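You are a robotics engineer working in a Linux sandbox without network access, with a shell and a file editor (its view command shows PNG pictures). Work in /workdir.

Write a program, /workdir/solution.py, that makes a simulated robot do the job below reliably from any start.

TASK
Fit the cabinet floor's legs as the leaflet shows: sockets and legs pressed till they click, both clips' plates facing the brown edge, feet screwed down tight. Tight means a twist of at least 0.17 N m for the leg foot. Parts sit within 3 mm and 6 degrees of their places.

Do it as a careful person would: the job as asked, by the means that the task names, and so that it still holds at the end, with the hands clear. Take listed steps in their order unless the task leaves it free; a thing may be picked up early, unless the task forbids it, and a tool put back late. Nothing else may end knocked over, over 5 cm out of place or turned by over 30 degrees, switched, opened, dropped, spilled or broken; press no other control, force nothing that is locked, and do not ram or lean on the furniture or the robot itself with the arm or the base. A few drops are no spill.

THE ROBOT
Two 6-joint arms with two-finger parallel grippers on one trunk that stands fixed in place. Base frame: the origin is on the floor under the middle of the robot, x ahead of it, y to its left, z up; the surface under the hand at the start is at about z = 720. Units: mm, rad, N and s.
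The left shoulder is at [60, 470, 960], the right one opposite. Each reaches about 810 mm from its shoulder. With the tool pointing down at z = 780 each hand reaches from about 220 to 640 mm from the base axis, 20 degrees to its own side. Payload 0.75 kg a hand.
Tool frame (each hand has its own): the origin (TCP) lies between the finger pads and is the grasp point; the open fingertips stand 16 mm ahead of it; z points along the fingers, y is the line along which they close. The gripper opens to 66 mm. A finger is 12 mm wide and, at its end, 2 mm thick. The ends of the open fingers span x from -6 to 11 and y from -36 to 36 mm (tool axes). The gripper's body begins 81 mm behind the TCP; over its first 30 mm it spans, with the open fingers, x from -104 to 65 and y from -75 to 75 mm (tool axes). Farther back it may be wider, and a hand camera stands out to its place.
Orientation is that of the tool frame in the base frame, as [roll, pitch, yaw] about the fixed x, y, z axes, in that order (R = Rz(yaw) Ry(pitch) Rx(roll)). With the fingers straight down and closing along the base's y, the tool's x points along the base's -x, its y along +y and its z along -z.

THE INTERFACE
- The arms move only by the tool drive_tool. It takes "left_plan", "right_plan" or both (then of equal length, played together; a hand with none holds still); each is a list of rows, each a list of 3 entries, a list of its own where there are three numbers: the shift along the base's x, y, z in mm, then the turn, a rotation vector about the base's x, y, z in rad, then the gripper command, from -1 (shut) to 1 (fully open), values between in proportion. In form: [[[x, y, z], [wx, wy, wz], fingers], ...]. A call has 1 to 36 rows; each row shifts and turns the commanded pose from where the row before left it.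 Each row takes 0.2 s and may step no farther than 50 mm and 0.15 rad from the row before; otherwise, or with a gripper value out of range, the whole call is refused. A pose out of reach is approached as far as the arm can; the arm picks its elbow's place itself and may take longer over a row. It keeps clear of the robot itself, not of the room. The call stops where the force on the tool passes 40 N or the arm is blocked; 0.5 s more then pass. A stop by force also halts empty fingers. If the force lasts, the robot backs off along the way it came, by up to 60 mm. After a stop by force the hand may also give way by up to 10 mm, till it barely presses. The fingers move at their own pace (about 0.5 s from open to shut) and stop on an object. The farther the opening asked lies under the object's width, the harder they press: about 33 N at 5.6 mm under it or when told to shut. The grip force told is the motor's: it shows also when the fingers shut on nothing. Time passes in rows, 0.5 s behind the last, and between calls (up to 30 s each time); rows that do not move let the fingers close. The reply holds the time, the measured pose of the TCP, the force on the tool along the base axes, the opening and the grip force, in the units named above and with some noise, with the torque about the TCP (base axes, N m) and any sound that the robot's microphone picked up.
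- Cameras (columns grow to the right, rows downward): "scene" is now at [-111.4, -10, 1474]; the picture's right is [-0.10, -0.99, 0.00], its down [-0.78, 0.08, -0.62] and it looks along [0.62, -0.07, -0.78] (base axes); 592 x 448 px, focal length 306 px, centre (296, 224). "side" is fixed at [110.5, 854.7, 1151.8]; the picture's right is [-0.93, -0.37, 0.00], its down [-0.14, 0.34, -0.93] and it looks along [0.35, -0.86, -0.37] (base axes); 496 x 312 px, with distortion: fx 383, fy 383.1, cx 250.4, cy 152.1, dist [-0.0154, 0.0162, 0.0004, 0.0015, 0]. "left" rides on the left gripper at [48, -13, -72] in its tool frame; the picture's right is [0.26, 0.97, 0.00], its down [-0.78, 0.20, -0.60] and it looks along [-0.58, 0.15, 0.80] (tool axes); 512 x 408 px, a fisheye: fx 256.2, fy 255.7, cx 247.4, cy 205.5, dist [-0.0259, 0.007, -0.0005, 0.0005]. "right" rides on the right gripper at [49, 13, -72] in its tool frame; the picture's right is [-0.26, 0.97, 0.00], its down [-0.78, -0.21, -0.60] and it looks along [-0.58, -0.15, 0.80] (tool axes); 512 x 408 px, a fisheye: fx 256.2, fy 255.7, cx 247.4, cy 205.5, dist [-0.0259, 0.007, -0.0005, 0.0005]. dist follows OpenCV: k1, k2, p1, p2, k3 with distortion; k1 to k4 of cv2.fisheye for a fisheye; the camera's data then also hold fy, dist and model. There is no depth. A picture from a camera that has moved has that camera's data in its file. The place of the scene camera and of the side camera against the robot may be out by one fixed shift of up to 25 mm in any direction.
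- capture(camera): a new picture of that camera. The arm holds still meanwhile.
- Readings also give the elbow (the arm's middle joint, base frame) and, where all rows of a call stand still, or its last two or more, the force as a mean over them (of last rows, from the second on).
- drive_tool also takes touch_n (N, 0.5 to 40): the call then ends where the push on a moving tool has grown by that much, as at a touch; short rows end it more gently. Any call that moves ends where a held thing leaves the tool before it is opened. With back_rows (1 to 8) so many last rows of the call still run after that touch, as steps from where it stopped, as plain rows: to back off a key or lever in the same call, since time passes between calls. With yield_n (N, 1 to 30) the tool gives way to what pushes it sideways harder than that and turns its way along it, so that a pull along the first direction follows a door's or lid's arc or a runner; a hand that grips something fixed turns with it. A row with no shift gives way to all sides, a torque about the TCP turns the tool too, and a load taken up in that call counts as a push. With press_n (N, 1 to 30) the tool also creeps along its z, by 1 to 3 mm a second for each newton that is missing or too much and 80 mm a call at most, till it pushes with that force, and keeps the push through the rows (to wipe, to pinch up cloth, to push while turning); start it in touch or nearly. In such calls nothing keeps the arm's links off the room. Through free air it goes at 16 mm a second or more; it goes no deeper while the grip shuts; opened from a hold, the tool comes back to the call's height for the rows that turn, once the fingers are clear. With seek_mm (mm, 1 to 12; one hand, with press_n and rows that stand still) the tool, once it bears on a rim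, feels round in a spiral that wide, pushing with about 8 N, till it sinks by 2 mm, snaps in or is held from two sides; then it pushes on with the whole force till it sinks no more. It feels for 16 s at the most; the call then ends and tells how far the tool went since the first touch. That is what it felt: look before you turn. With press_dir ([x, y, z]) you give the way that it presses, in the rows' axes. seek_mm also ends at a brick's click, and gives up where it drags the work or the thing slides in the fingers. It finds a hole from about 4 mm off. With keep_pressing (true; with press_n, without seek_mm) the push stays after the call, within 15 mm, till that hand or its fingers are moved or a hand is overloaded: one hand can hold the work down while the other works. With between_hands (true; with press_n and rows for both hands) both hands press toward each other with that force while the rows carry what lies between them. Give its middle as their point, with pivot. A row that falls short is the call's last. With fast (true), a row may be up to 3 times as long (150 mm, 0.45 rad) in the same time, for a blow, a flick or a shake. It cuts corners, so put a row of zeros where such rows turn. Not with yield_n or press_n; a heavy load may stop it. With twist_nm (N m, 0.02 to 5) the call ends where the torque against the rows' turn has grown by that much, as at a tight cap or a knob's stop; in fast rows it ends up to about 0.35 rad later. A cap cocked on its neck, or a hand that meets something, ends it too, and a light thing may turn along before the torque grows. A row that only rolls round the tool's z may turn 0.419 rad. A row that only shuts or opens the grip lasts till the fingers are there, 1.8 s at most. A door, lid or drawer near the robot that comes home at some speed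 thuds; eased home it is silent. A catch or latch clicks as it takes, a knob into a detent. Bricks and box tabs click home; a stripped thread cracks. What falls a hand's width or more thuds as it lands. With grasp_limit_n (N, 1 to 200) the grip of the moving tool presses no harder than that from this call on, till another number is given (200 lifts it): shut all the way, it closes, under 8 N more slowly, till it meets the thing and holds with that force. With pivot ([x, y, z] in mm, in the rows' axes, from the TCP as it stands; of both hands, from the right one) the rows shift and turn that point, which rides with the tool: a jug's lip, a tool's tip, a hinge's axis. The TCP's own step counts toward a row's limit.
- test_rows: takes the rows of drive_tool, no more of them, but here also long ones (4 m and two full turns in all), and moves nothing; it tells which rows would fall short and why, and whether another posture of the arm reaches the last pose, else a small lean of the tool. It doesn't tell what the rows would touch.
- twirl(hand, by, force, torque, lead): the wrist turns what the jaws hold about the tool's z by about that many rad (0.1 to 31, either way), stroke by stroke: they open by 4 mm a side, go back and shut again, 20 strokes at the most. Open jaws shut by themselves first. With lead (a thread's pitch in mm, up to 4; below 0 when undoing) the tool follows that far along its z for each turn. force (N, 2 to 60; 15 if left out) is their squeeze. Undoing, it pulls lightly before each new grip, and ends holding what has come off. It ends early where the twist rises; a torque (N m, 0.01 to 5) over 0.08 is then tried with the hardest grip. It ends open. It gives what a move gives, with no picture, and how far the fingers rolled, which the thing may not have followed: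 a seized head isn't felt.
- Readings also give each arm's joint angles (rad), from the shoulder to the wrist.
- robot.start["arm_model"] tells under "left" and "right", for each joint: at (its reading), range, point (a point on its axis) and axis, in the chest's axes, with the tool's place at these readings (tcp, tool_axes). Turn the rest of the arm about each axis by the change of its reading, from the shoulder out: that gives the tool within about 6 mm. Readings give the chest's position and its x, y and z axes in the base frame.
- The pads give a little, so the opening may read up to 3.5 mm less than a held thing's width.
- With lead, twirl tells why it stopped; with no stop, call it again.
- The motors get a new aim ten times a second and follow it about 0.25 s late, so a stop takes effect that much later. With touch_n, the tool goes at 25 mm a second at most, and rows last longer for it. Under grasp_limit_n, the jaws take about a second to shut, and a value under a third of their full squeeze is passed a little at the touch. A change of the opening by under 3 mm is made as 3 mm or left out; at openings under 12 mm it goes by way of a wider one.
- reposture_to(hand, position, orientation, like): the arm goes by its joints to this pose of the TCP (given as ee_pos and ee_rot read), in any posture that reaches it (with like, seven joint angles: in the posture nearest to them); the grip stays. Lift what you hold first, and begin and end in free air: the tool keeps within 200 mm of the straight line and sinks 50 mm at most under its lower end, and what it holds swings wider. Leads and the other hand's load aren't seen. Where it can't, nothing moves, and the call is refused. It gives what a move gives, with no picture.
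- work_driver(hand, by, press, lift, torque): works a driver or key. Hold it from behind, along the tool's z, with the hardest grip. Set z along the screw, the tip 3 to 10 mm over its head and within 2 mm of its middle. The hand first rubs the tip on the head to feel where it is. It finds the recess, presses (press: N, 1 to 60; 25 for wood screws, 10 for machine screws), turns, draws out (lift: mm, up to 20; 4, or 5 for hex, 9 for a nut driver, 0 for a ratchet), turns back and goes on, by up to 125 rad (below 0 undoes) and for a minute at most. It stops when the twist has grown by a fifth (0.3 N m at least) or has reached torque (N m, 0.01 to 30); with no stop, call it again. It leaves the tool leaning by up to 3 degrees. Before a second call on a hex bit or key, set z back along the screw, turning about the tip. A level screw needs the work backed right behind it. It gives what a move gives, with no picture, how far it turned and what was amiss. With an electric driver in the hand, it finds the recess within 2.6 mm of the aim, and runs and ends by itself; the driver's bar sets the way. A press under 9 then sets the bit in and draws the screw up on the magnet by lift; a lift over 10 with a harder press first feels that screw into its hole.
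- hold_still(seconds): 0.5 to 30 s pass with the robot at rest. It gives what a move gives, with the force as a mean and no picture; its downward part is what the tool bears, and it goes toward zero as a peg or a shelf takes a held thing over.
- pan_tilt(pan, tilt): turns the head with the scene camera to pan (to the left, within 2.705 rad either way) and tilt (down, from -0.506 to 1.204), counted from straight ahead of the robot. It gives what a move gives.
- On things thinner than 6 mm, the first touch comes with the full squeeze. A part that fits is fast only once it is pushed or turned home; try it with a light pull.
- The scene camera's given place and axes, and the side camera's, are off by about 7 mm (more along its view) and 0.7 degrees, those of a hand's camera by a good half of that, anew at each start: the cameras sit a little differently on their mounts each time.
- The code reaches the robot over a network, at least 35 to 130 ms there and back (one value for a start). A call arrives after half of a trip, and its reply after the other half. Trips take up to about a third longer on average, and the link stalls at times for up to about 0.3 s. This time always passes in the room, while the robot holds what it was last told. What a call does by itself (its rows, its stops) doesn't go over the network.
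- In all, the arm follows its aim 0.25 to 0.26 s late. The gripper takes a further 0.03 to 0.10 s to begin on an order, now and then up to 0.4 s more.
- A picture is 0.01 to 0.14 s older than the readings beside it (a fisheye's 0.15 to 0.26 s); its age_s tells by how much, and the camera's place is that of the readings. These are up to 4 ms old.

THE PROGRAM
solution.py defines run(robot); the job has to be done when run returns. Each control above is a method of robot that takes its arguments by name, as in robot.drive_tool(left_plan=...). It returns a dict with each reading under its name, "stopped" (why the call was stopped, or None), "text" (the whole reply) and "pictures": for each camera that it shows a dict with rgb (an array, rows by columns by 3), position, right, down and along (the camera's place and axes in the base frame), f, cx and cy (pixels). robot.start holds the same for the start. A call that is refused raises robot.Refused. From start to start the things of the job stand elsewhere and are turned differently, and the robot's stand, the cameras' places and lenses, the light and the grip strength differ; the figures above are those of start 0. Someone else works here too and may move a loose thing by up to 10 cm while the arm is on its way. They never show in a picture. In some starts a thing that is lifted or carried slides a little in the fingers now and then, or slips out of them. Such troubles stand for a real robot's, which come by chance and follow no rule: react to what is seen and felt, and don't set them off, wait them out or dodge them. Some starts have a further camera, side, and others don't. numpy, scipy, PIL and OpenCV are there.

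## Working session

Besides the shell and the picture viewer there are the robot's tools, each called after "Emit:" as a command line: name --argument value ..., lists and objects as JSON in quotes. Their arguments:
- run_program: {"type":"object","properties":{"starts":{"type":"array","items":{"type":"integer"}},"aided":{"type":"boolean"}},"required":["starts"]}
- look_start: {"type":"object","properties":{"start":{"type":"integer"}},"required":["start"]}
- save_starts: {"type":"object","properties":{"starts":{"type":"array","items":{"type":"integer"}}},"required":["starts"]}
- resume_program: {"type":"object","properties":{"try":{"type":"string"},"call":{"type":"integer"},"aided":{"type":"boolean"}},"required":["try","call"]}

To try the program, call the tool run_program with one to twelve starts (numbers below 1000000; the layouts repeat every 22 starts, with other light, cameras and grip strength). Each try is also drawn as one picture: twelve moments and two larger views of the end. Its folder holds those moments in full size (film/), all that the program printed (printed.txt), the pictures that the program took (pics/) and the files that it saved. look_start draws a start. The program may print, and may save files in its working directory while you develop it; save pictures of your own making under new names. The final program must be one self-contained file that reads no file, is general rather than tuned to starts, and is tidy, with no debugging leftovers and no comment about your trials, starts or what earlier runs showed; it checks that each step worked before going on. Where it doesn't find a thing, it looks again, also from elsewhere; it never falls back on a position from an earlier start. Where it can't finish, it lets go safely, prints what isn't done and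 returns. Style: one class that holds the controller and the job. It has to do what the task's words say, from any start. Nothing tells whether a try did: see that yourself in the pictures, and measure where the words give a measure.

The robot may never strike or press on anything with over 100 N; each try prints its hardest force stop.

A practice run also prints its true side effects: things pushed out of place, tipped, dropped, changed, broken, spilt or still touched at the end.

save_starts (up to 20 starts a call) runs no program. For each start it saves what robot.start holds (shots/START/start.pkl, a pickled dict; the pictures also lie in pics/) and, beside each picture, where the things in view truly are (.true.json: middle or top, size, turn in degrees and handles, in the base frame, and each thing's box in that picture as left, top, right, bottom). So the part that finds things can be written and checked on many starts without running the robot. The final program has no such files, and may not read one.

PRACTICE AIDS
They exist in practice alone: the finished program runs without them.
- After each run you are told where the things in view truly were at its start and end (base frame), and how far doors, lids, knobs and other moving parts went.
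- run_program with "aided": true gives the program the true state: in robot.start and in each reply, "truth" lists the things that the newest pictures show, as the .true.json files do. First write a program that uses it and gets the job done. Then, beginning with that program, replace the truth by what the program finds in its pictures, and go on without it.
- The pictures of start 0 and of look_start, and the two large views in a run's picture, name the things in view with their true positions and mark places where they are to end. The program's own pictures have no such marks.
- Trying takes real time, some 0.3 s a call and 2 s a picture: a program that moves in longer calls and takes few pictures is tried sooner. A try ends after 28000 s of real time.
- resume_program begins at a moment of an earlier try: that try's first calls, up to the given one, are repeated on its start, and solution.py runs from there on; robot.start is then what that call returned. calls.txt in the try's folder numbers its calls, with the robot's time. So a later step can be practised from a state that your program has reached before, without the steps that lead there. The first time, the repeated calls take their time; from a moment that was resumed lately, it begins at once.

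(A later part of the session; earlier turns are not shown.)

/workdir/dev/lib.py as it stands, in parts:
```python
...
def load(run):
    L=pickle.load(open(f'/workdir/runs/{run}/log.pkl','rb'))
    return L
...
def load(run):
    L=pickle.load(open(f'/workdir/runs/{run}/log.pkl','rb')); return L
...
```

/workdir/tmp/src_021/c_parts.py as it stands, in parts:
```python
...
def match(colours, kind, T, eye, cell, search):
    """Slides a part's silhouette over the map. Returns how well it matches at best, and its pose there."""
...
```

```bash
cd /workdir; grep -an '== foot\|next\|pick\|put\|SETBACK\|!!\|insert\|clip -\|clip [0-9]\|target' runs/021_start3/out.txt | tail -70 | cut -c1-220; cat runs/021_start3/printed.txt | tail -5
```

```text
227:[423]   inserted 5.2
236:[432]   next 0.7s left cost 1.5 leg(-208 -37 -10 t90 h92 q1.2 k0.0) lean 50 op 50 -> goal [ 68. 140.  43.] tilt 0 tool head 13 lean 50
241:[435]   next 0.3s left cost 4.5 leg(-185 68 -14 t85 h101 q1.4 k1.6) lean 45 op 43 -> goal [ 68. 140.  43.] tilt 0 tool head 13 lean 45
242:[444]   pick True score 0.42 [-1.4  -0.92 -2.41 -5.97 -1.01 -0.23] 30.2
244:[444]   insert head 13 lean 45 strain 0.0
251:[452]   inserted 4.0
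260:[461]   next 1.2s right cost 2.2 leg(158 -429 -1 t92 h-0 q2.1 k0.8) lean 120 op 50 -> goal [-65.  -0.  16.] tilt 90 tool head 75 lean 30
262:[471]   pick True score 0.74 [-0.62 -0.21  1.24 -0.02 -1.16  0.34] 30.1
264:[471]   put right cost 1.7 held lean 120 op 0 -> goal [-65.  -0.  16.] tilt 90 tool head 75 lean 30
271:[484]   next 0.4s left cost 1.1 leg(-64 1 15 t91 h76 q2.1 k2.6) lean 50 op 50 -> goal [-68. 140.  43.] tilt 0 tool head 43 lean 50
272:[491]   pick True score 0.69 [ 0.29 -1.37 -1.9  -0.34  0.09  0.73] 30.2
274:[491]   insert head 43 lean 50 strain 0.0
279:[498]   inserted 3.5
286:[506] == clip 1  real 2146 
291:[511]   next 0.2s right cost 0.0 clip(-46 -292 -10 t1 h92 q2.3 k0.0) lean 0 op 59 -> goal [ -68. -140.   32.] tilt 0 tool head -166 lean 0
292:[517]   pick True score 0.73 [-1.05  1.52  1.18 -0.93 -1.17  0.38] 39.8
293:[517] == clip 1  real 2170 held
294:[517]   insert head -166 lean 0 strain 0.0
301:[529]   inserted 4.5
304:[539]   clip -1.4 [439.17 -95.85 781.44] [([429.0, -100.0, 782.0], -92.0), ([503.0, 38.0, 741.0], -91.0)]
305:[539] == clip 0  real 2241 
310:[543]   next 0.1s left cost 0.1 clip(-12 498 -23 t2 h45 q2.4 k0.0) lean 0 op 59 -> goal [-68. 140.  32.] tilt 0 tool head -16 lean 0
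311:[552]   pick True score 0.70 [ 0.21 -1.01  0.15  0.82 -1.19 -1.2 ] 39.8
312:[552] == clip 0  real 2264 held
313:[552]   insert head -16 lean 0 strain 0.0
321:[561]   inserted 6.4
324:[570]   clip 0.6 [444.56 183.36 781.79] [([437.0, 180.0, 782.0], -91.0), ([503.0, 38.0, 741.0], -91.0)]
325:[570] == foot 3  real 2320 
330:[575]   next 0.5s right cost 0.5 foot(154 -319 -2 t3 h1 q2.2 k0.0) lean 30 op 66 -> goal [  68. -140.   81.] tilt 0 tool head 29 lean 30
331:[581]   pick True score 0.86 [ 1.19 -0.   -0.23  0.26 -3.51 -0.  ] 48.0
332:[581] == foot 3  real 2342 held
333:[581]   insert head 29 lean 30 strain 0.0
340:[588]   inserted 2.7
341:[588] == foot 3  real 2361 held
393:[703] == foot 1  real 2937 
397:[705]   next 0.4s right cost 0.5 foot(-167 -242 -13 t53 h-168 q2.0 k0.0) lean 20 op 66 -> goal [ -68. -140.   81.] tilt 0 tool head 89 lean 20
398:[715]   pick False score 0.73 [-0.4  -1.48 -1.77 -0.21  3.4   0.57] 65.8
399:[715] == foot 1  real 2956 
402:[717]   next 0.3s right cost 0.5 foot(-168 -243 -13 t53 h-167 q2.2 k0.0) lean 20 op 66 -> goal [ -68. -140.   81.] tilt 0 tool head 89 lean 20
403:[727]   pick False score 0.75 [ 1.03 -0.42 -1.06 -0.67  2.56 -0.17] 65.8
404:[727] == foot 1  real 2978 
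407:[729]   next 0.4s right cost 0.5 foot(-168 -242 -15 t51 h-168 q2.2 k0.0) lean 20 op 66 -> goal [ -68. -140.   81.] tilt 0 tool head 89 lean 20
408:[739]   pick False score 0.77 [ 0.85 -0.76  0.22  0.34  0.42  0.5 ] 65.9
409:[739] == foot 1  real 3003 
412:[741]   next 0.3s right cost 0.5 foot(-168 -243 -15 t51 h-168 q2.2 k0.0) lean 20 op 66 -> goal [ -68. -140.   81.] tilt 0 tool head 89 lean 20
413:[751]   pick False score 0.76 [ 0.81 -0.5   0.53  0.38  0.41  0.55] 65.9
414:[751] == foot 1  real 3027 
417:[753]   next 0.3s right cost 0.5 foot(-168 -243 -15 t51 h-168 q2.2 k0.0) lean 20 op 66 -> goal [ -68. -140.   81.] tilt 0 tool head 89 lean 20
418:[763]   pick False score 0.74 [ 0.92 -0.55  0.78  0.35  0.17  0.46] 65.9
419:[763] == foot 1  real 3051 
435:[845]   next 4.4s left cost 0.4 foot(65 505 -15 t5 h1 q2.2 k0.0) lean 20 op 66 -> goal [-65. -40.  15.] tilt 0 tool head -45 lean 20
436:[853]   pick True score 0.81 [-0.08 -0.1   0.23  0.42 -3.34 -0.01] 48.5
437:[853] == foot 1  real 3283 held
438:[853]   put left cost 0.3 held lean 20 op 0 -> goal [-65. -40.  15.] tilt 0 tool head -45 lean 20
440:[862] == foot 1  real 3314 
451:[943]   next 0.6s right cost 0.2 foot(-63 -40 13 t3 h-44 q2.4 k0.0) lean 20 op 66 -> goal [ -68. -140.   81.] tilt 0 tool head 89 lean 20
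452:[950]   pick True score 0.84 [-2.11  0.7   1.27  0.2   3.46 -0.01] 48.3
453:[950] == foot 1  real 3511 held
454:[950]   insert head 89 lean 20 strain 0.0
459:[958]   inserted 4.3
460:[958] == foot 1  real 3545 held
495:[1031] == foot 2  real 4046 
503:[1103]   next 0.4s left cost 0.1 foot(-140 466 -15 t3 h2 q2.1 k0.0) lean 20 op 66 -> goal [ 68. 140.  81.] tilt 0 tool head -1 lean 20
504:[1111]   pick True score 0.79 [-0.36 -1.2   0.08  1.54 -1.1   0.07] 48.0
505:[1111] == foot 2  real 4199 held
506:[1111]   insert head -1 lean 20 strain 0.0
513:[1124]   inserted 2.9
514:[1124] == foot 2  real 4249 held
549:[1199] == foot 0  real 4803 
556:[1270]   next 0.0s None
Not done: foot
```

```bash
cd /workdir; grep -a 'setup' runs/021_start5/out.txt | cut -c1-1200; grep -an '== clip\|next\|pick\|put\|SETBACK\|!!' runs/021_start5/out.txt | tail -40 | cut -c1-220; cat runs/021_start5/printed.txt | tail -5
```

```text
[70] setup True [516.41  92.62 749.87] socket(-187 349 -13 t25 h167 q1.9 k0.0) leg(-150 37 -2 t90 h-89 q1.6 k1.0) leg(80 492 -13 t86 h112 q2.1 k0.2) clip(24 319 -10 t2 h-88 q2.4 k0.0) foot(164 403 -14 t4 h-0 q2.1 k0.0) socket(151 310 -8 t23 h-13 q1.8 k0.0) foot(-43 240 -3 t13 h80 q2.1 k0.0) leg(-149 -339 -4 t92 h-175 q1.6 k0.4) socket(-156 -270 -3 t1 h-0 q1.8 k0.0) leg(-150 -410 -3 t89 h130 q1.8 k1.0) foot(-91 -486 -17 t5 h-0 q2.3 k0.0) foot(174 -388 -13 t50 h1 q1.5 k0.0) clip(196 -278 -25 t3 h-18 q2.4 k0.0) socket(-44 -255 -2 t24 h34 q1.9 k0.0)
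132:[266]   !! left stopped in row 6 (left hand): the arm was blocked (hand on the other arm); the commanded pose is now the measured one None [0.1 0.8 1.2]
133:[266] SETBACK the left arm was stopped on its way
137:[274]   !! left stopped in row 5 (left hand): the arm was blocked (hand on the other arm); the commanded pose is now the measured one None [-1.2  2.2 -0.6]
138:[274] SETBACK the left arm was stopped on its way
142:[282]   !! left stopped in row 5 (left hand): the arm was blocked (hand on the other arm); the commanded pose is now the measured one None [-0.2  0.4 -1.4]
143:[282] SETBACK the left arm was stopped on its way
164:[312]   next 0.2s left cost 2.2 socket(142 321 -8 t23 h-11 q1.8 k0.0) lean 40 op 60 -> goal [-68. 140.   7.] tilt 0 tool head 43 lean 40
165:[319]   pick True score 0.82 [-0.17 -0.14  1.01  0.24 -0.02 -0.11] 40.6
183:[342]   next 0.8s right cost 1.8 leg(-129 -411 -3 t89 h132 q1.8 k1.0) lean 60 op 50 -> goal [  68. -140.   43.] tilt 0 tool head 13 lean 60
184:[350]   pick True score 0.40 [ 1.07 -1.05 -1.   -2.44 -2.08  0.84] 30.5
208:[377]   next 0.5s right cost 1.6 leg(-133 -335 -4 t91 h-173 q2.0 k0.4) lean 55 op 50 -> goal [ -68. -140.   43.] tilt 0 tool head -1 lean 55
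212:[380]   next 0.5s right cost 1.6 leg(-133 -335 -4 t91 h-173 q2.0 k1.4) lean 55 op 50 -> goal [ -68. -140.   43.] tilt 0 tool head -1 lean 55
214:[382]   pick False score 0.67 [-0.32  2.1   1.6  -0.03  0.34  0.27] 49.9
219:[384]   next 0.5s right cost 1.6 leg(-133 -333 -3 t90 h-173 q2.0 k2.0) lean 55 op 50 -> goal [ -68. -140.   43.] tilt 0 tool head -1 lean 55
220:[394]   pick False score 0.61 [ 0.58 -0.63 -0.94  0.07 -0.67 -0.59] 49.9
224:[396]   next 0.5s right cost 1.5 leg(-133 -334 -3 t88 h-173 q1.8 k2.9) lean 50 op 50 -> goal [ -68. -140.   43.] tilt 0 tool head 14 lean 50
226:[398]   pick False score 0.67 [ 0.46  0.16  0.35  0.3  -3.1  -0.74] 49.9
231:[400]   next 0.5s right cost 1.6 leg(-133 -334 -3 t91 h-173 q2.0 k3.4) lean 55 op 50 -> goal [ -68. -140.   43.] tilt 0 tool head -1 lean 55
232:[410]   pick False score 0.61 [ 0.27 -0.18 -0.98 -0.01  0.14 -0.23] 49.9
236:[412]   next 0.6s right cost 1.5 leg(-133 -334 -4 t88 h-172 q1.9 k4.4) lean 50 op 50 -> goal [ -68. -140.   43.] tilt 0 tool head 14 lean 50
237:[421]   pick True score 0.65 [ 0.55  0.27  0.92  0.3  -2.88 -0.8 ] 30.0
254:[439]   next 0.3s left cost 1.7 leg(70 500 -13 t86 h113 q2.1 k0.2) lean 45 op 50 -> goal [ 68. 140.  43.] tilt 0 tool head 29 lean 45
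258:[442]   next 0.3s left cost 2.2 leg(71 501 -14 t91 h112 q2.1 k1.1) lean 55 op 50 -> goal [ 68. 140.  43.] tilt 0 tool head -61 lean 55
259:[451]   pick True score 0.81 [-0.66 -1.4  -1.03  1.13  0.43  0.01] 30.2
277:[471]   next 1.9s left cost 5.4 leg(-145 35 -2 t90 h-86 q1.6 k1.0) lean 100 op 43 -> goal [-65.  40.  16.] tilt 90 tool head 75 lean 10
279:[480]   pick True score 0.40 [ 3.66  2.58  4.45 -2.78 -0.09 -5.73] 30.5
281:[480]   put left cost 1.0 held lean 100 op 0 -> goal [-65.  40.  16.] tilt 90 tool head 75 lean 10
285:[488]   next 0.5s left cost 1.3 leg(-71 42 17 t91 h78 q1.4 k1.9) lean 55 op 50 -> goal [-68. 140.  43.] tilt 0 tool head 43 lean 55
286:[494]   pick True score 0.79 [-1.4  -0.56 -3.07  0.25 -0.06 -0.01] 31.0
302:[512] == clip 1  real 1846 
303:[512]   next 0.6s left cost 2.0 clip(15 326 -10 t2 h-85 q2.4 k0.0) lean 10 op 59 -> goal [-65. -40.   7.] tilt 0 tool head -90 lean 10
304:[519]   pick True score 0.68 [-0.13  0.23 -0.85 -0.3   2.28 -1.69] 39.8
305:[519] == clip 1  real 1860 held
306:[519]   put left cost 1.6 held lean 10 op 0 -> goal [-65. -40.   7.] tilt 0 tool head -90 lean 10
308:[529] == clip 1  real 1885 
309:[529]   next 0.1s right cost 4.0 clip(-64 -41 7 t2 h77 q2.7 k0.0) lean 20hi op 59 -> goal [ -68. -140.   32.] tilt 0 tool head -182 lean 20
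310:[537]   pick True score 0.79 [-0.13  1.42 -0.65 -0.05 -0.33  0.67] 38.6
311:[537] == clip 1  real 1905 held
329:[564] == clip 0  real 1984 
330:[564]   next 0.0s None
Setback: the left arm was stopped on its way.
Setback: the left arm was stopped on its way.
Setback: the left arm was stopped on its way.
Setback: the left arm was stopped on its way.
Not done: clip, foot, foot, foot, foot
```

```bash
cd /workdir; sed -n 393,450p runs/021_start3/out.txt | cut -c1-200; sed -n 549,560p runs/021_start3/out.txt | cut -c1-200;  grep -a 'setup' runs/021_start3/out.txt | cut -c1-1200
```

```text
[703] == foot 1  real 2937 
[703]   examine socket(190 -294 -11 t25 h54 q1.0 k0.0) 0
[705]   stock -socket(190 -294 -11 t25 h54 q1.0 k0.0)
[705]   -> socket(190 -294 -11 t25 h54 q1.0 k0.0)
[705]   next 0.4s right cost 0.5 foot(-167 -242 -13 t53 h-168 q2.0 k0.0) lean 20 op 66 -> goal [ -68. -140.   81.] tilt 0 tool head 89 lean 20
[715]   pick False score 0.73 [-0.4  -1.48 -1.77 -0.21  3.4   0.57] 65.8
[715] == foot 1  real 2956 
[715]   examine foot(-167 -243 -15 t50 h-167 q0.5 k0.0) 0
[717]   -> foot(-168 -243 -13 t53 h-167 q2.2 k0.0)
[717]   next 0.3s right cost 0.5 foot(-168 -243 -13 t53 h-167 q2.2 k0.0) lean 20 op 66 -> goal [ -68. -140.   81.] tilt 0 tool head 89 lean 20
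[727]   pick False score 0.75 [ 1.03 -0.42 -1.06 -0.67  2.56 -0.17] 65.8
[727] == foot 1  real 2978 
[727]   examine foot(-167 -243 -14 t50 h-167 q0.5 k0.0) 0
[729]   -> foot(-168 -242 -15 t51 h-168 q2.2 k0.0)
[729]   next 0.4s right cost 0.5 foot(-168 -242 -15 t51 h-168 q2.2 k0.0) lean 20 op 66 -> goal [ -68. -140.   81.] tilt 0 tool head 89 lean 20
[739]   pick False score 0.77 [ 0.85 -0.76  0.22  0.34  0.42  0.5 ] 65.9
[739] == foot 1  real 3003 
[739]   examine foot(-167 -243 -14 t50 h-167 q0.5 k0.0) 0
[741]   -> foot(-168 -243 -15 t51 h-168 q2.2 k0.0)
[741]   next 0.3s right cost 0.5 foot(-168 -243 -15 t51 h-168 q2.2 k0.0) lean 20 op 66 -> goal [ -68. -140.   81.] tilt 0 tool head 89 lean 20
[751]   pick False score 0.76 [ 0.81 -0.5   0.53  0.38  0.41  0.55] 65.9
[751] == foot 1  real 3027 
[751]   examine foot(-167 -243 -14 t51 h-167 q0.5 k0.0) 0
[753]   -> foot(-168 -243 -15 t51 h-168 q2.2 k0.0)
[753]   next 0.3s right cost 0.5 foot(-168 -243 -15 t51 h-168 q2.2 k0.0) lean 20 op 66 -> goal [ -68. -140.   81.] tilt 0 tool head 89 lean 20
[763]   pick False score 0.74 [ 0.92 -0.55  0.78  0.35  0.17  0.46] 65.9
[763] == foot 1  real 3051 
[763]   examine foot(-167 -243 -14 t51 h-167 q0.5 k0.0) 0
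[765]   stock ~leg(-182 -237 8 t172 h0 q2.2 k0.9)
[765]   -> leg(-182 -237 8 t172 h0 q2.2 k0.9)
[765]   search
[770]   stock +leg(-208 15 -14 t96 h93 q0.6 k0.0)
[772]   stock +foot(-201 -60 -13 t49 h-129 q0.7 k0.0) ~foot(-204 14 -13 t54 h130 q0.7 k0.0)
[772]   examine foot(-204 14 -13 t54 h130 q0.7 k0.0) 0
[774]   stock -foot(-204 14 -13 t54 h130 q0.7 k0.0) -foot(-201 -60 -13 t49 h-129 q0.7 k0.0)
[774]   -> foot(-204 14 -13 t54 h130 q0.7 k0.0)
[797]   stock +socket(-205 -359 -3 t118 h147 q0.3 k0.0)
[803]   stock ~socket(-190 -372 -5 t120 h2 q0.8 k0.0)
[807]   examine socket(-190 -372 -5 t120 h2 q0.8 k0.0) 0
[809]   stock -socket(-190 -372 -5 t120 h2 q0.8 k0.0)
[809]   -> socket(-190 -372 -5 t120 h2 q0.8 k0.0)
[845]   searched short 1
[845]   next 4.4s left cost 0.4 foot(65 505 -15 t5 h1 q2.2 k0.0) lean 20 op 66 -> goal [-65. -40.  15.] tilt 0 tool head -45 lean 20
[853]   pick True score 0.81 [-0.08 -0.1   0.23  0.42 -3.34 -0.01] 48.5
[853] == foot 1  real 3283 held
[853]   put left cost 0.3 held lean 20 op 0 -> goal [-65. -40.  15.] tilt 0 tool head -45 lean 20
[855]   hold 0.75 [-2.56  0.15 -0.35  0.03 -1.83 -0.01]
[862] == foot 1  real 3314 
[862]   search
[868]   stock +leg(-203 -73 -14 t95 h94 q0.5 k0.0)
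[868]   examine leg(-203 -73 -14 t95 h94 q0.5 k0.0) 0
[871]   stock -leg(-203 -73 -14 t95 h94 q0.5 k0.0)
[871]   -> leg(-203 -73 -14 t95 h94 q0.5 k0.0)
[895]   stock +socket(-202 -363 -4 t45 h20 q0.9 k0.0)
[905]   examine socket(-202 -363 -4 t45 h20 q0.9 k0.0) 0
[907]   stock -socket(-202 -363 -4 t45 h20 q0.9 k0.0)
[907]   -> socket(-202 -363 -4 t45 h20 q0.9 k0.0)
[943]   searched short 1
[1199] == foot 0  real 4803 
[1199]   search
[1228]   stock +socket(-193 -366 -1 t121 h1 q0.8 k0.0)
[1232]   examine socket(-193 -366 -1 t121 h1 q0.8 k0.0) 0
[1234]   stock -socket(-193 -366 -1 t121 h1 q0.8 k0.0)
[1234]   -> socket(-193 -366 -1 t121 h1 q0.8 k0.0)
[1270]   searched short 1
[1270]   next 0.0s None
[67] setup True [517.12  45.42 750.15] leg(-138 337 -0 t93 h-93 q1.4 k0.8) leg(-189 71 -14 t85 h99 q1.4 k0.6) foot(70 501 -15 t5 h-0 q2.2 k0.0) foot(-136 468 -15 t4 h-0 q2.1 k0.0) clip(-10 495 -23 t2 h44 q2.4 k0.0) socket(189 359 -14 t25 h-40 q1.7 k0.0) socket(-36 256 -2 t2 h0 q1.9 k0.0) socket(-141 -313 1 t1 h0 q1.8 k0.0) socket(81 -254 2 t1 h0 q1.6 k0.0) foot(-182 -239 -13 t53 h-169 q2.0 k0.0) leg(-127 -467 -6 t101 h-52 q2.1 k0.7) leg(137 -435 -1 t92 h-2 q2.1 k0.8) foot(142 -324 -2 t3 h0 q2.2 k0.0) clip(-58 -291 -10 t2 h91 q2.2 k0.0)
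```

```bash
cd /workdir; sed -n 122,165p runs/021_start5/out.txt | cut -c1-200; sed -n 208,240p runs/021_start5/out.txt | cut -c1-200; cat dev/r2.py dev/r3.py
```

```text
[250]   !! left stopped in row 5 (left hand): the arm was blocked (hand on the other arm); the commanded pose is now the measured one None [-0.6  0.1 -0.5]
[250] SETBACK the left arm was stopped on its way
[253] == socket 2  real 1052 held
[254]   hold 0.68 [-0.03 -0.02  0.05  0.03  0.17  0.01]
[257]   pegs spin -1.1 doubt 1.8 merit 6.7 rival -2.8 score 0.66 True [-0.6  0.4 -1.9]
[258]   !! left stopped in row 5 (left hand): the arm was blocked (hand on the other arm); the commanded pose is now the measured one None [-1.8  2.6 -0.9]
[258] SETBACK the left arm was stopped on its way
[261] == socket 2  real 1066 held
[262]   hold 0.71 [ 0.06 -0.   -0.08 -0.06 -0.21 -0.03]
[265]   pegs spin 0.2 doubt 2.3 merit 4.9 rival -2.0 score 0.65 True [ 0.   0.9 -2.7]
[266]   !! left stopped in row 6 (left hand): the arm was blocked (hand on the other arm); the commanded pose is now the measured one None [0.1 0.8 1.2]
[266] SETBACK the left arm was stopped on its way
[269] == socket 2  real 1081 held
[270]   hold 0.70 [-0.02 -0.    0.02  0.04  0.03  0.02]
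[273]   pegs spin 1.4 doubt 1.9 merit 7.1 rival -2.3 score 0.67 True [-0.2  1.2 -3. ]
[274]   !! left stopped in row 5 (left hand): the arm was blocked (hand on the other arm); the commanded pose is now the measured one None [-1.2  2.2 -0.6]
[274] SETBACK the left arm was stopped on its way
[277] == socket 2  real 1096 held
[278]   hold 0.69 [-0.07  0.01  0.08  0.06  0.2   0.03]
[281]   pegs spin 0.5 doubt 2.4 merit 5.1 rival -2.0 score 0.66 True [-0.5  1.  -2.2]
[282]   !! left stopped in row 5 (left hand): the arm was blocked (hand on the other arm); the commanded pose is now the measured one None [-0.2  0.4 -1.4]
[282] SETBACK the left arm was stopped on its way
[285] == socket 2  real 1110 held
[286]   hold 0.70 [ 0.05  0.02 -0.05 -0.1  -0.2  -0.04]
[289]   pegs spin -2.2 doubt 1.9 merit 7.2 rival -2.1 score 0.67 True [ 0.   1.5 -3.4]
[291]   pegs spin 1.8 doubt 2.0 merit 5.4 rival -2.5 score 0.61 True [-1.2 -0.3  0.4]
[293]   pegs spin -1.7 doubt 0.9 merit 10.6 rival -4.0 score 0.71 True [ 0.5  1.2 -2.2]
[294]   insert head -173 lean 24 strain 0.0
[297]   hold 0.70 [-0.05  0.02  0.06 -0.17  0.01 -0.08]
[297]   floor 0.97 135 [-2.41  0.24  0.19] [-0.49  0.21  0.11] 
[301]   home 4 [-0.13  0.37 -0.43] 0.2
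[302]   sink 7 [-0.53  0.62 -1.71] F [-1.6  0.5  4.6]
[303]   sink 3 [-0.31  0.61 -4.2 ] F [-5.3  2.5  6.6]
[303]   inserted 4.2
[305]   push 6 [ 1.08 -0.    6.31] F [ 1.6 -0.1  7.6] 
[306]   push 11 [ 1.26 -0.02  4.69] F [-0.7 -0.2 11.9] 
[307]   push 16 [1.19 0.04 2.5 ] F [ 1.2 -0.1 15.9] 
[308]   push 21 [ 1.21 -0.14  0.11] F [ 4.  -2.9 20.4] snap
[309]   push 0 [ 1.05 -0.15  0.5 ] F [-2.6  0.2 -1.8] 
[312]   floor 0.96 260 [-1.3   0.2   0.25] [-0.41  0.27 -0.12] 
[312]   inspect 0.79 [ 0.3   0.2   0.59 -0.26  2.06 -0.04]
[312] == socket 0  real 1201 
[312]   next 0.2s left cost 2.2 socket(142 321 -8 t23 h-11 q1.8 k0.0) lean 40 op 60 -> goal [-68. 140.   7.] tilt 0 tool head 43 lean 40
[319]   pick True score 0.82 [-0.17 -0.14  1.01  0.24 -0.02 -0.11] 40.6
[377]   next 0.5s right cost 1.6 leg(-133 -335 -4 t91 h-173 q2.0 k0.4) lean 55 op 50 -> goal [ -68. -140.   43.] tilt 0 tool head -1 lean 55
[377]   examine leg(-133 -335 -4 t91 h-173 q2.0 k0.4) 0
[380]   -> leg(-133 -335 -4 t91 h-173 q2.0 k1.4)
[380] == leg 1  real 1438 
[380]   next 0.5s right cost 1.6 leg(-133 -335 -4 t91 h-173 q2.0 k1.4) lean 55 op 50 -> goal [ -68. -140.   43.] tilt 0 tool head -1 lean 55
[382]   stock +foot(-203 -316 -4 t90 h1 q0.5 k0.0)
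[382]   pick False score 0.67 [-0.32  2.1   1.6  -0.03  0.34  0.27] 49.9
[382] == leg 1  real 1444 
[382]   examine foot(-203 -316 -4 t90 h1 q0.5 k0.0) 0
[384]   stock -foot(-203 -316 -4 t90 h1 q0.5 k0.0)
[384]   -> foot(-203 -316 -4 t90 h1 q0.5 k0.0)
[384]   next 0.5s right cost 1.6 leg(-133 -333 -3 t90 h-173 q2.0 k2.0) lean 55 op 50 -> goal [ -68. -140.   43.] tilt 0 tool head -1 lean 55
[394]   pick False score 0.61 [ 0.58 -0.63 -0.94  0.07 -0.67 -0.59] 49.9
[394] == leg 1  real 1463 
[394]   examine leg(-132 -334 -4 t91 h-174 q0.5 k2.0) 0
[396]   -> leg(-133 -334 -3 t88 h-173 q1.8 k2.9)
[396]   next 0.5s right cost 1.5 leg(-133 -334 -3 t88 h-173 q1.8 k2.9) lean 50 op 50 -> goal [ -68. -140.   43.] tilt 0 tool head 14 lean 50
[398]   stock +foot(-202 -315 -5 t91 h2 q0.5 k0.0)
[398]   pick False score 0.67 [ 0.46  0.16  0.35  0.3  -3.1  -0.74] 49.9
[398] == leg 1  real 1473 
[398]   examine foot(-202 -315 -5 t91 h2 q0.5 k0.0) 0
[400]   stock -foot(-202 -315 -5 t91 h2 q0.5 k0.0)
[400]   -> foot(-202 -315 -5 t91 h2 q0.5 k0.0)
[400]   next 0.5s right cost 1.6 leg(-133 -334 -3 t91 h-173 q2.0 k3.4) lean 55 op 50 -> goal [ -68. -140.   43.] tilt 0 tool head -1 lean 55
[410]   pick False score 0.61 [ 0.27 -0.18 -0.98 -0.01  0.14 -0.23] 49.9
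[410] == leg 1  real 1495 
[410]   examine leg(-132 -334 -4 t91 h-173 q0.5 k3.4) 0
[412]   -> leg(-133 -334 -4 t88 h-172 q1.9 k4.4)
[412]   next 0.6s right cost 1.5 leg(-133 -334 -4 t88 h-172 q1.9 k4.4) lean 50 op 50 -> goal [ -68. -140.   43.] tilt 0 tool head 14 lean 50
[421]   pick True score 0.65 [ 0.55  0.27  0.92  0.3  -2.88 -0.8 ] 30.0
[421] == leg 1  real 1516 held
[421]   insert head 14 lean 50 strain 0.0
[424]   hold 0.85 [ 4.02 -0.39 -1.52  0.75 -0.03 -0.9 ]
PARTS='abc'
exec(open('/workdir/dev/lib.py').read())
run=sys.argv[1]; ids=[int(a) for a in sys.argv[2].split(',')]
half=int(sys.argv[3]) if len(sys.argv)>3 else 0
V,F=views_of(run); K={k.name:k for k in KINDS}; ims=[]
for v in V:
    if v.i not in ids: continue
    fits=[]; t=''
    for n,T in v.notes:
        if n in K: f=fit_pose([v],K[n],T,[1e-3]*3+[1e-5]*3,(2,)); fits.append(f); t+=' %s %.2f'%(n,f.score) if f.count else ''
        elif n=='floor': fits.append(fit_pose([v],floor_shape(),T,[1e-3]*3+[1e-5]*3,(2,)))
    v.rgb=255*(v.rgb/255)**.7
    if half:
        c=project(v,min((T for n,T in v.notes if n in K),key=lambda T:norm(T[:3,3]-v.tool[:3,3]))[:3,3]).astype(int); sc=max(1,round(210/half))
        ims.append(label(draw(v,fits,(c[0]-half,c[1]-half,c[0]+half,c[1]+half),sc),'%d %s%s'%(v.i,v.tag.split('/')[0],t[:30])))
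    else: ims.append(label(draw(v,fits,None,1),'%d %s%s'%(v.i,v.tag.split('/')[0],t[:40])))
sheet(ims,3)
import pickle,sys,numpy as np
L=pickle.load(open(f'/workdir/runs/{sys.argv[1]}/log.pkl','rb')); a,b=int(sys.argv[2]),int(sys.argv[3]); last=None
for i,(n,k,o) in enumerate(L):
    if not a<=i<=b or not o.get('truth') or 'time_s' not in o: continue
    tr=o['truth']; fl=[t for t in tr if t['name']=='cabinet floor']
    s=(str(fl[0]['centre'][:2])+' %g'%fl[0]['yaw'] if fl else '')+' | '+' | '.join('%s y%g t%g'%(t['centre'],t['yaw'],t['tilt']) for t in tr if any(w in t['name'] for w in sys.argv[4].split(',')))
    if s!=last: print(i,o['time_s'],s.replace('.0',''))
    last=s
```

```bash
cd /workdir; python3 - <<'E'
import pickle,numpy as np
L=pickle.load(open('runs/021_start3/log.pkl','rb'))
for i in range(704,718):
    n,k,o=L[i]; print(i,n,o.get('right_ee_pos'),o.get('right_opening'),o.get('right_gripper_force'),o.get('right_ft_force'),o.get('stopped'),[ (t['centre'],t['tilt'],t['yaw']) for t in o.get('truth',[]) if 'foot' in t['name'] and t['centre'][0]<400 and t['centre'][1]<-100])
L=pickle.load(open('runs/021_start5/log.pkl','rb'))
for i in range(385,395):
    n,k,o=L[i]; print(i,n,o.get('right_ee_pos'),o.get('right_opening'),o.get('right_gripper_force'),o.get('right_ft_force'),o.get('stopped'),[ (t['centre'],t['tilt'],t['yaw']) for t in o.get('truth',[]) if 'leg' in t['name'] and t['centre'][0]<400 and t['centre'][1]<-100])
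E
python3 dev/r2.py 021_start3 705,707,765; ls runs/021_start3/pics | wc -l
```

```text
704 drive_tool [639.8, -261.1, 825.4] 65.9 0.1 [-0.7, 0.1, -0.4] None [([332.0, -199.0, 737.0], 50, 159.0)]
705 capture None None None None None [([332.0, -199.0, 737.0], 50, 159.0)]
706 drive_tool [320.9, -183.2, 819.7] 65.9 0.0 [1.6, 2.5, 0.5] None [([332.0, -199.0, 737.0], 50, 159.0)]
707 capture None None None None None [([332.0, -199.0, 737.0], 50, 159.0)]
708 drive_tool [319.9, -183.6, 819.3] 65.9 0.1 [2.4, 3.1, -0.4] None [([332.0, -199.0, 737.0], 50, 159.0)]
709 drive_tool [319.7, -183.7, 819.3] 65.9 0.0 [1.2, 2.2, -0.1] None [([332.0, -199.0, 737.0], 50, 159.0)]
710 drive_tool [319.6, -183.7, 819.3] 65.9 0.1 [1.9, 1.2, -1.2] None [([332.0, -199.0, 737.0], 50, 159.0)]
711 drive_tool [319.5, -183.8, 819.3] 65.9 0.1 [1.1, 1.0, -0.4] None [([332.0, -199.0, 737.0], 50, 159.0)]
712 drive_tool [319.4, -183.8, 819.3] 65.9 0.1 [1.8, 2.1, -0.1] None [([332.0, -199.0, 737.0], 50, 159.0)]
713 drive_tool [318.9, -182.6, 819.3] 0.0 24.5 [0.6, 1.5, 0.7] None [([332.0, -199.0, 737.0], 50, 159.0)]
714 drive_tool [318.6, -182.1, 819.4] 65.8 0.2 [0.6, 2.0, 0.8] None [([332.0, -199.0, 737.0], 50, 159.0)]
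715 drive_tool [284.3, -187.0, 869.6] 65.8 0.1 [1.3, 1.5, -1.0] None [([332.0, -199.0, 737.0], 50, 159.0)]
716 drive_tool [334.9, -204.4, 830.1] 65.8 0.1 [-1.2, -1.4, 0.3] None [([332.0, -199.0, 737.0], 50, 159.0)]
717 capture None None None None None [([332.0, -199.0, 737.0], 50, 159.0)]
385 drive_tool [330.8, -269.2, 805.0] 49.9 0.1 [0.9, 1.2, 1.4] None [([365.0, -246.0, 748.0], 90, -175.0)]
386 capture None None None None None [([365.0, -246.0, 748.0], 90, -175.0)]
387 drive_tool [330.6, -269.4, 804.8] 49.9 0.0 [1.7, 0.4, 2.0] None [([365.0, -246.0, 748.0], 90, -175.0)]
388 drive_tool [330.6, -269.5, 804.7] 49.9 0.1 [1.8, 0.5, 2.3] None [([365.0, -246.0, 748.0], 90, -175.0)]
389 drive_tool [330.5, -269.5, 804.7] 49.9 0.1 [2.0, 0.2, 2.4] None [([365.0, -246.0, 748.0], 90, -175.0)]
390 drive_tool [330.5, -269.6, 804.6] 49.9 0.0 [1.5, 1.0, 2.0] None [([365.0, -246.0, 748.0], 90, -175.0)]
391 drive_tool [330.4, -269.7, 804.5] 49.9 0.0 [1.3, 0.5, 2.4] None [([365.0, -246.0, 748.0], 90, -175.0)]
392 drive_tool [330.8, -269.0, 804.1] 0.0 23.9 [1.2, 1.7, 1.5] None [([365.0, -246.0, 748.0], 90, -175.0)]
393 drive_tool [331.0, -268.8, 804.3] 49.9 0.1 [1.4, 1.0, 2.4] None [([365.0, -246.0, 748.0], 90, -175.0)]
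394 drive_tool [294.3, -268.9, 848.9] 49.9 0.0 [1.8, 2.2, -1.1] None [([365.0, -246.0, 748.0], 90, -175.0)]
622
```

View /workdir/tmp/a.png

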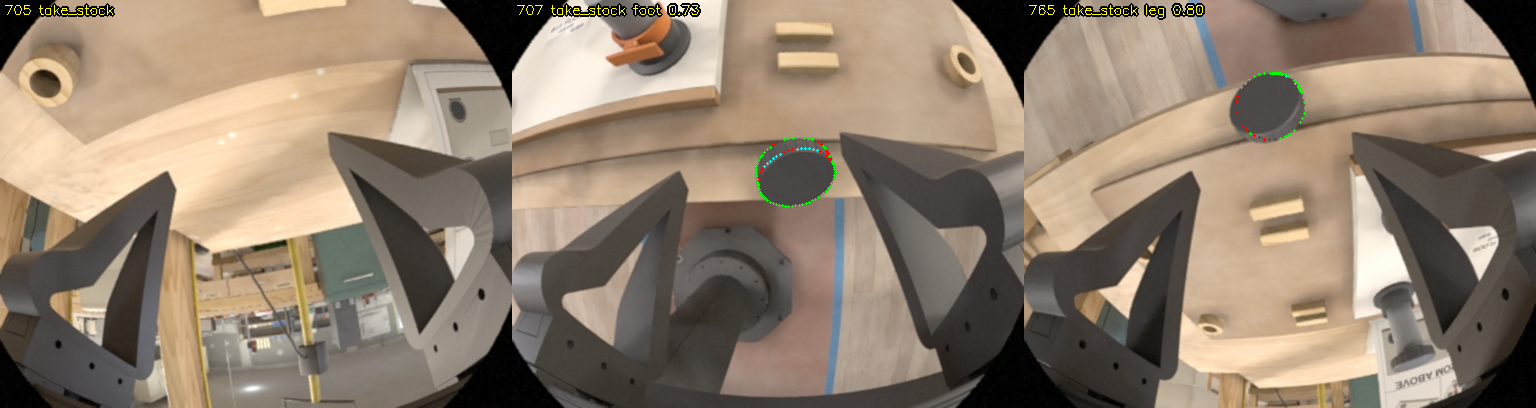

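```bash
cd /workdir; python3 - <<'E'
import pickle,numpy as np
L=pickle.load(open('runs/021_start3/log.pkl','rb'))
for i in (706,708,709): print(i,L[i][2]['text'][:700],'\n'); print(L[i][2]['right_ee_rot'],L[i][2]['right_elbow'])
L=pickle.load(open('runs/021_start5/log.pkl','rb'))
for i in (385,387,): print(i,L[i][2]['text'][:700],'\n')
print(L[250][2]['text'][:900])
E
python3 - <<'E'
import pickle,glob,re,collections
c=collections.Counter()
for f in sorted(glob.glob('/workdir/runs/02[01]_start*/log.pkl')):
    L=pickle.load(open(f,'rb'))
    for i,(n,k,o) in enumerate(L):
        t=o.get('text','')
        for l in t.split('\n'):
            if not re.match(r'(left_|right_|time_s|chest|head pan)',l): c[re.sub(r'[-\d.]+','#',l)[:200]]+=1
for k,v in c.most_common(40): print(v,k)
E
```

```text
706 time_s: 1694.4
left_ee_pos: [287.0, 552.0, 1175.4]
left_ee_rot: [-3.136, 0.361, -2.786]
left_ft_force: [0.0, -0.2, -0.2]
left_wrist_torque: [0.02, -0.01, 0.0]
left_opening: 65.8
left_gripper_force: 0.1
left_joint angles: [-0.347, -0.55, 0.0, 1.726, 0.002, 1.606, 0.007]
left_elbow: [-39.9, 434.1, 1247.1]
right_ee_pos: [320.9, -183.2, 819.7]
right_ee_rot: [3.016, -0.654, 0.255]
right_ft_force: [1.6, 2.5, 0.5]
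right_wrist_torque: [-0.08, 0.26, -0.17]
right_opening: 65.9
right_gripper_force: 0.0
right_joint angles: [1.115, 0.309, 0.0, 2.251, -1.25, 0.607, -1.162]
right_elbow: [125.1, -337.1, 1228.0]
right hand out of reach, approached as far as the arm can: row 27 (row 27: the arm would meet the 

[3.016, -0.654, 0.255] [125.1, -337.1, 1228.0]
708 time_s: 1696.1
left_ee_pos: [287.0, 552.0, 1175.4]
left_ee_rot: [-3.136, 0.361, -2.786]
left_ft_force: [-0.5, 0.0, 0.2]
left_wrist_torque: [-0.02, 0.0, -0.01]
left_opening: 65.8
left_gripper_force: 0.1
left_joint angles: [-0.347, -0.55, 0.0, 1.726, 0.002, 1.606, 0.007]
left_elbow: [-39.9, 434.1, 1247.1]
right_ee_pos: [319.9, -183.6, 819.3]
right_ee_rot: [3.012, -0.655, 0.262]
right_ft_force: [2.4, 3.1, -0.4]
right_wrist_torque: [-0.08, 0.15, -0.16]
right_opening: 65.9
right_gripper_force: 0.1
right_joint angles: [1.117, 0.309, 0.0, 2.255, -1.25, 0.606, -1.164]
right_elbow: [125.1, -337.1, 1228.0]
right hand out of reach, approached as far as the arm can: row 1 (row 1: the arm would meet the  

[3.012, -0.655, 0.262] [125.1, -337.1, 1228.0]
709 time_s: 1697.0
left_ee_pos: [287.0, 552.0, 1175.4]
left_ee_rot: [-3.136, 0.361, -2.786]
left_ft_force: [0.0, -0.3, -0.3]
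left_wrist_torque: [-0.02, 0.03, 0.04]
left_opening: 65.8
left_gripper_force: 0.0
left_joint angles: [-0.347, -0.55, 0.0, 1.726, 0.002, 1.606, 0.007]
left_elbow: [-39.9, 434.1, 1247.1]
right_ee_pos: [319.7, -183.7, 819.3]
right_ee_rot: [3.011, -0.655, 0.264]
right_ft_force: [1.2, 2.2, -0.1]
right_wrist_torque: [-0.07, 0.15, -0.13]
right_opening: 65.9
right_gripper_force: 0.0
right_joint angles: [1.117, 0.309, 0.0, 2.255, -1.25, 0.606, -1.166]
right_elbow: [125.1, -337.1, 1228.0]
right hand out of reach, approached as far as the arm can: row 1 (row 1: the arm would meet the 

[3.011, -0.655, 0.264] [125.1, -337.1, 1228.0]
385 time_s: 788.8
left_ee_pos: [283.1, 553.0, 1174.0]
left_ee_rot: [-3.14, 0.354, -2.787]
left_ft_force: [0.1, 0.1, -0.5]
left_wrist_torque: [0.02, 0.0, 0.01]
left_opening: 65.5
left_gripper_force: 0.0
left_joint angles: [-0.36, -0.557, 0.0, 1.733, 0.003, 1.613, -0.005]
left_elbow: [-41.0, 431.8, 1246.1]
right_ee_pos: [330.8, -269.2, 805.0]
right_ee_rot: [-2.903, -0.566, -0.573]
right_ft_force: [0.9, 1.2, 1.4]
right_wrist_torque: [-0.01, 0.03, -0.11]
right_opening: 49.9
right_gripper_force: 0.1
right_joint angles: [0.942, 0.251, 0.0, 2.417, -1.307, 0.553, -0.518]
right_elbow: [138.0, -362.8, 1235.9]
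right hand out of reach, approached as far as the arm can: row 23 (row 23: the arm would meet the 

387 time_s: 790.3
left_ee_pos: [283.1, 553.0, 1174.0]
left_ee_rot: [-3.14, 0.354, -2.787]
left_ft_force: [1.2, 0.1, 0.6]
left_wrist_torque: [-0.01, 0.01, 0.02]
left_opening: 65.5
left_gripper_force: 0.0
left_joint angles: [-0.36, -0.557, 0.0, 1.733, 0.003, 1.613, -0.005]
left_elbow: [-41.0, 431.8, 1246.1]
right_ee_pos: [330.6, -269.4, 804.8]
right_ee_rot: [-2.903, -0.566, -0.574]
right_ft_force: [1.7, 0.4, 2.0]
right_wrist_torque: [-0.02, 0.14, -0.14]
right_opening: 49.9
right_gripper_force: 0.0
right_joint angles: [0.942, 0.251, 0.0, 2.419, -1.307, 0.553, -0.517]
right_elbow: [138.0, -362.8, 1235.9]
right hand out of reach, approached as far as the arm can: row 1 (row 1: the arm would meet the  

time_s: 529.4
left_ee_pos: [391.2, 49.6, 811.6]
left_ee_rot: [3.136, 0.323, 0.901]
left_ft_force: [-0.6, 0.1, -0.5]
left_wrist_torque: [0.02, 0.03, 0.04]
left_opening: 40.8
left_gripper_force: 32.0
left_joint angles: [0.785, 0.777, 0.0, 1.244, 0.36, 1.101, -1.614]
left_elbow: [238.9, 290.9, 1131.8]
right_ee_pos: [452.4, -28.0, 904.8]
right_ee_rot: [-3.14, 0.41, -2.399]
right_ft_force: [-0.4, -0.1, -0.7]
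right_wrist_torque: [0.04, -0.04, 0.0]
right_opening: 65.8
right_gripper_force: 0.0
right_joint angles: [0.862, 0.621, 0.0, 1.223, -0.063, 0.89, 0.147]
right_elbow: [205.0, -300.9, 1168.8]
left joints allow a turn about the tool's z of: [1.396, -4.538]
chest position: [0.0, 0.0, 960.0]
chest axes: [[1.0, 0.0, 0.0], [0.0, 1.0, 0.0], [0.0, 0.0, 1.0]]
head pan, tilt: [0.002, 0.949]
stops so far: 5
stopped in row 5 (left hand): the arm was blocked (hand on the other arm); the commanded pose i
3217 right joints allow a turn about the tool's z of: [#, #]
2801 left joints allow a turn about the tool's z of: [#, #]
1728 taken
1616 stops so far: #
70 heard: snap
46 right hand out of reach, approached as far as the arm can: row # (row #: the arm would meet the robot's body; short by # mm and # rad)
12 stopped in row # (right hand): the torque grew by the amount asked; the commanded pose is now the measured one
10 stopped in row # (left hand): the torque grew by the amount asked; the commanded pose is now the measured one
7 right hand out of reach, approached as far as the arm can: row # (row #: the arm would meet the other arm; short by # mm and # rad)
7 stopped in row # (left hand): the arm was blocked (hand on the other arm); the commanded pose is now the measured one
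5 stopped in row # (right hand): the arm was blocked; the commanded pose is now the measured one
5 stopped in row # (left hand): the arm was blocked; the commanded pose is now the measured one
2 right hand out of reach, approached as far as the arm can: row # (row #: joint # at its end (# is at the shoulder); short by # mm and # rad)
2 heard: pop
2 left hand out of reach, approached as far as the arm can: row # (row #: the arm would meet the other arm; short by # mm and # rad)
1 stopped in row # (left hand): the held thing left the tool; the commanded pose is now the measured one
1 stopped in row # (right hand): the arm was blocked (hand on the other arm); the commanded pose is now the measured one
1 stopped in row # (right hand): the held thing left the tool; the commanded pose is now the measured one
```

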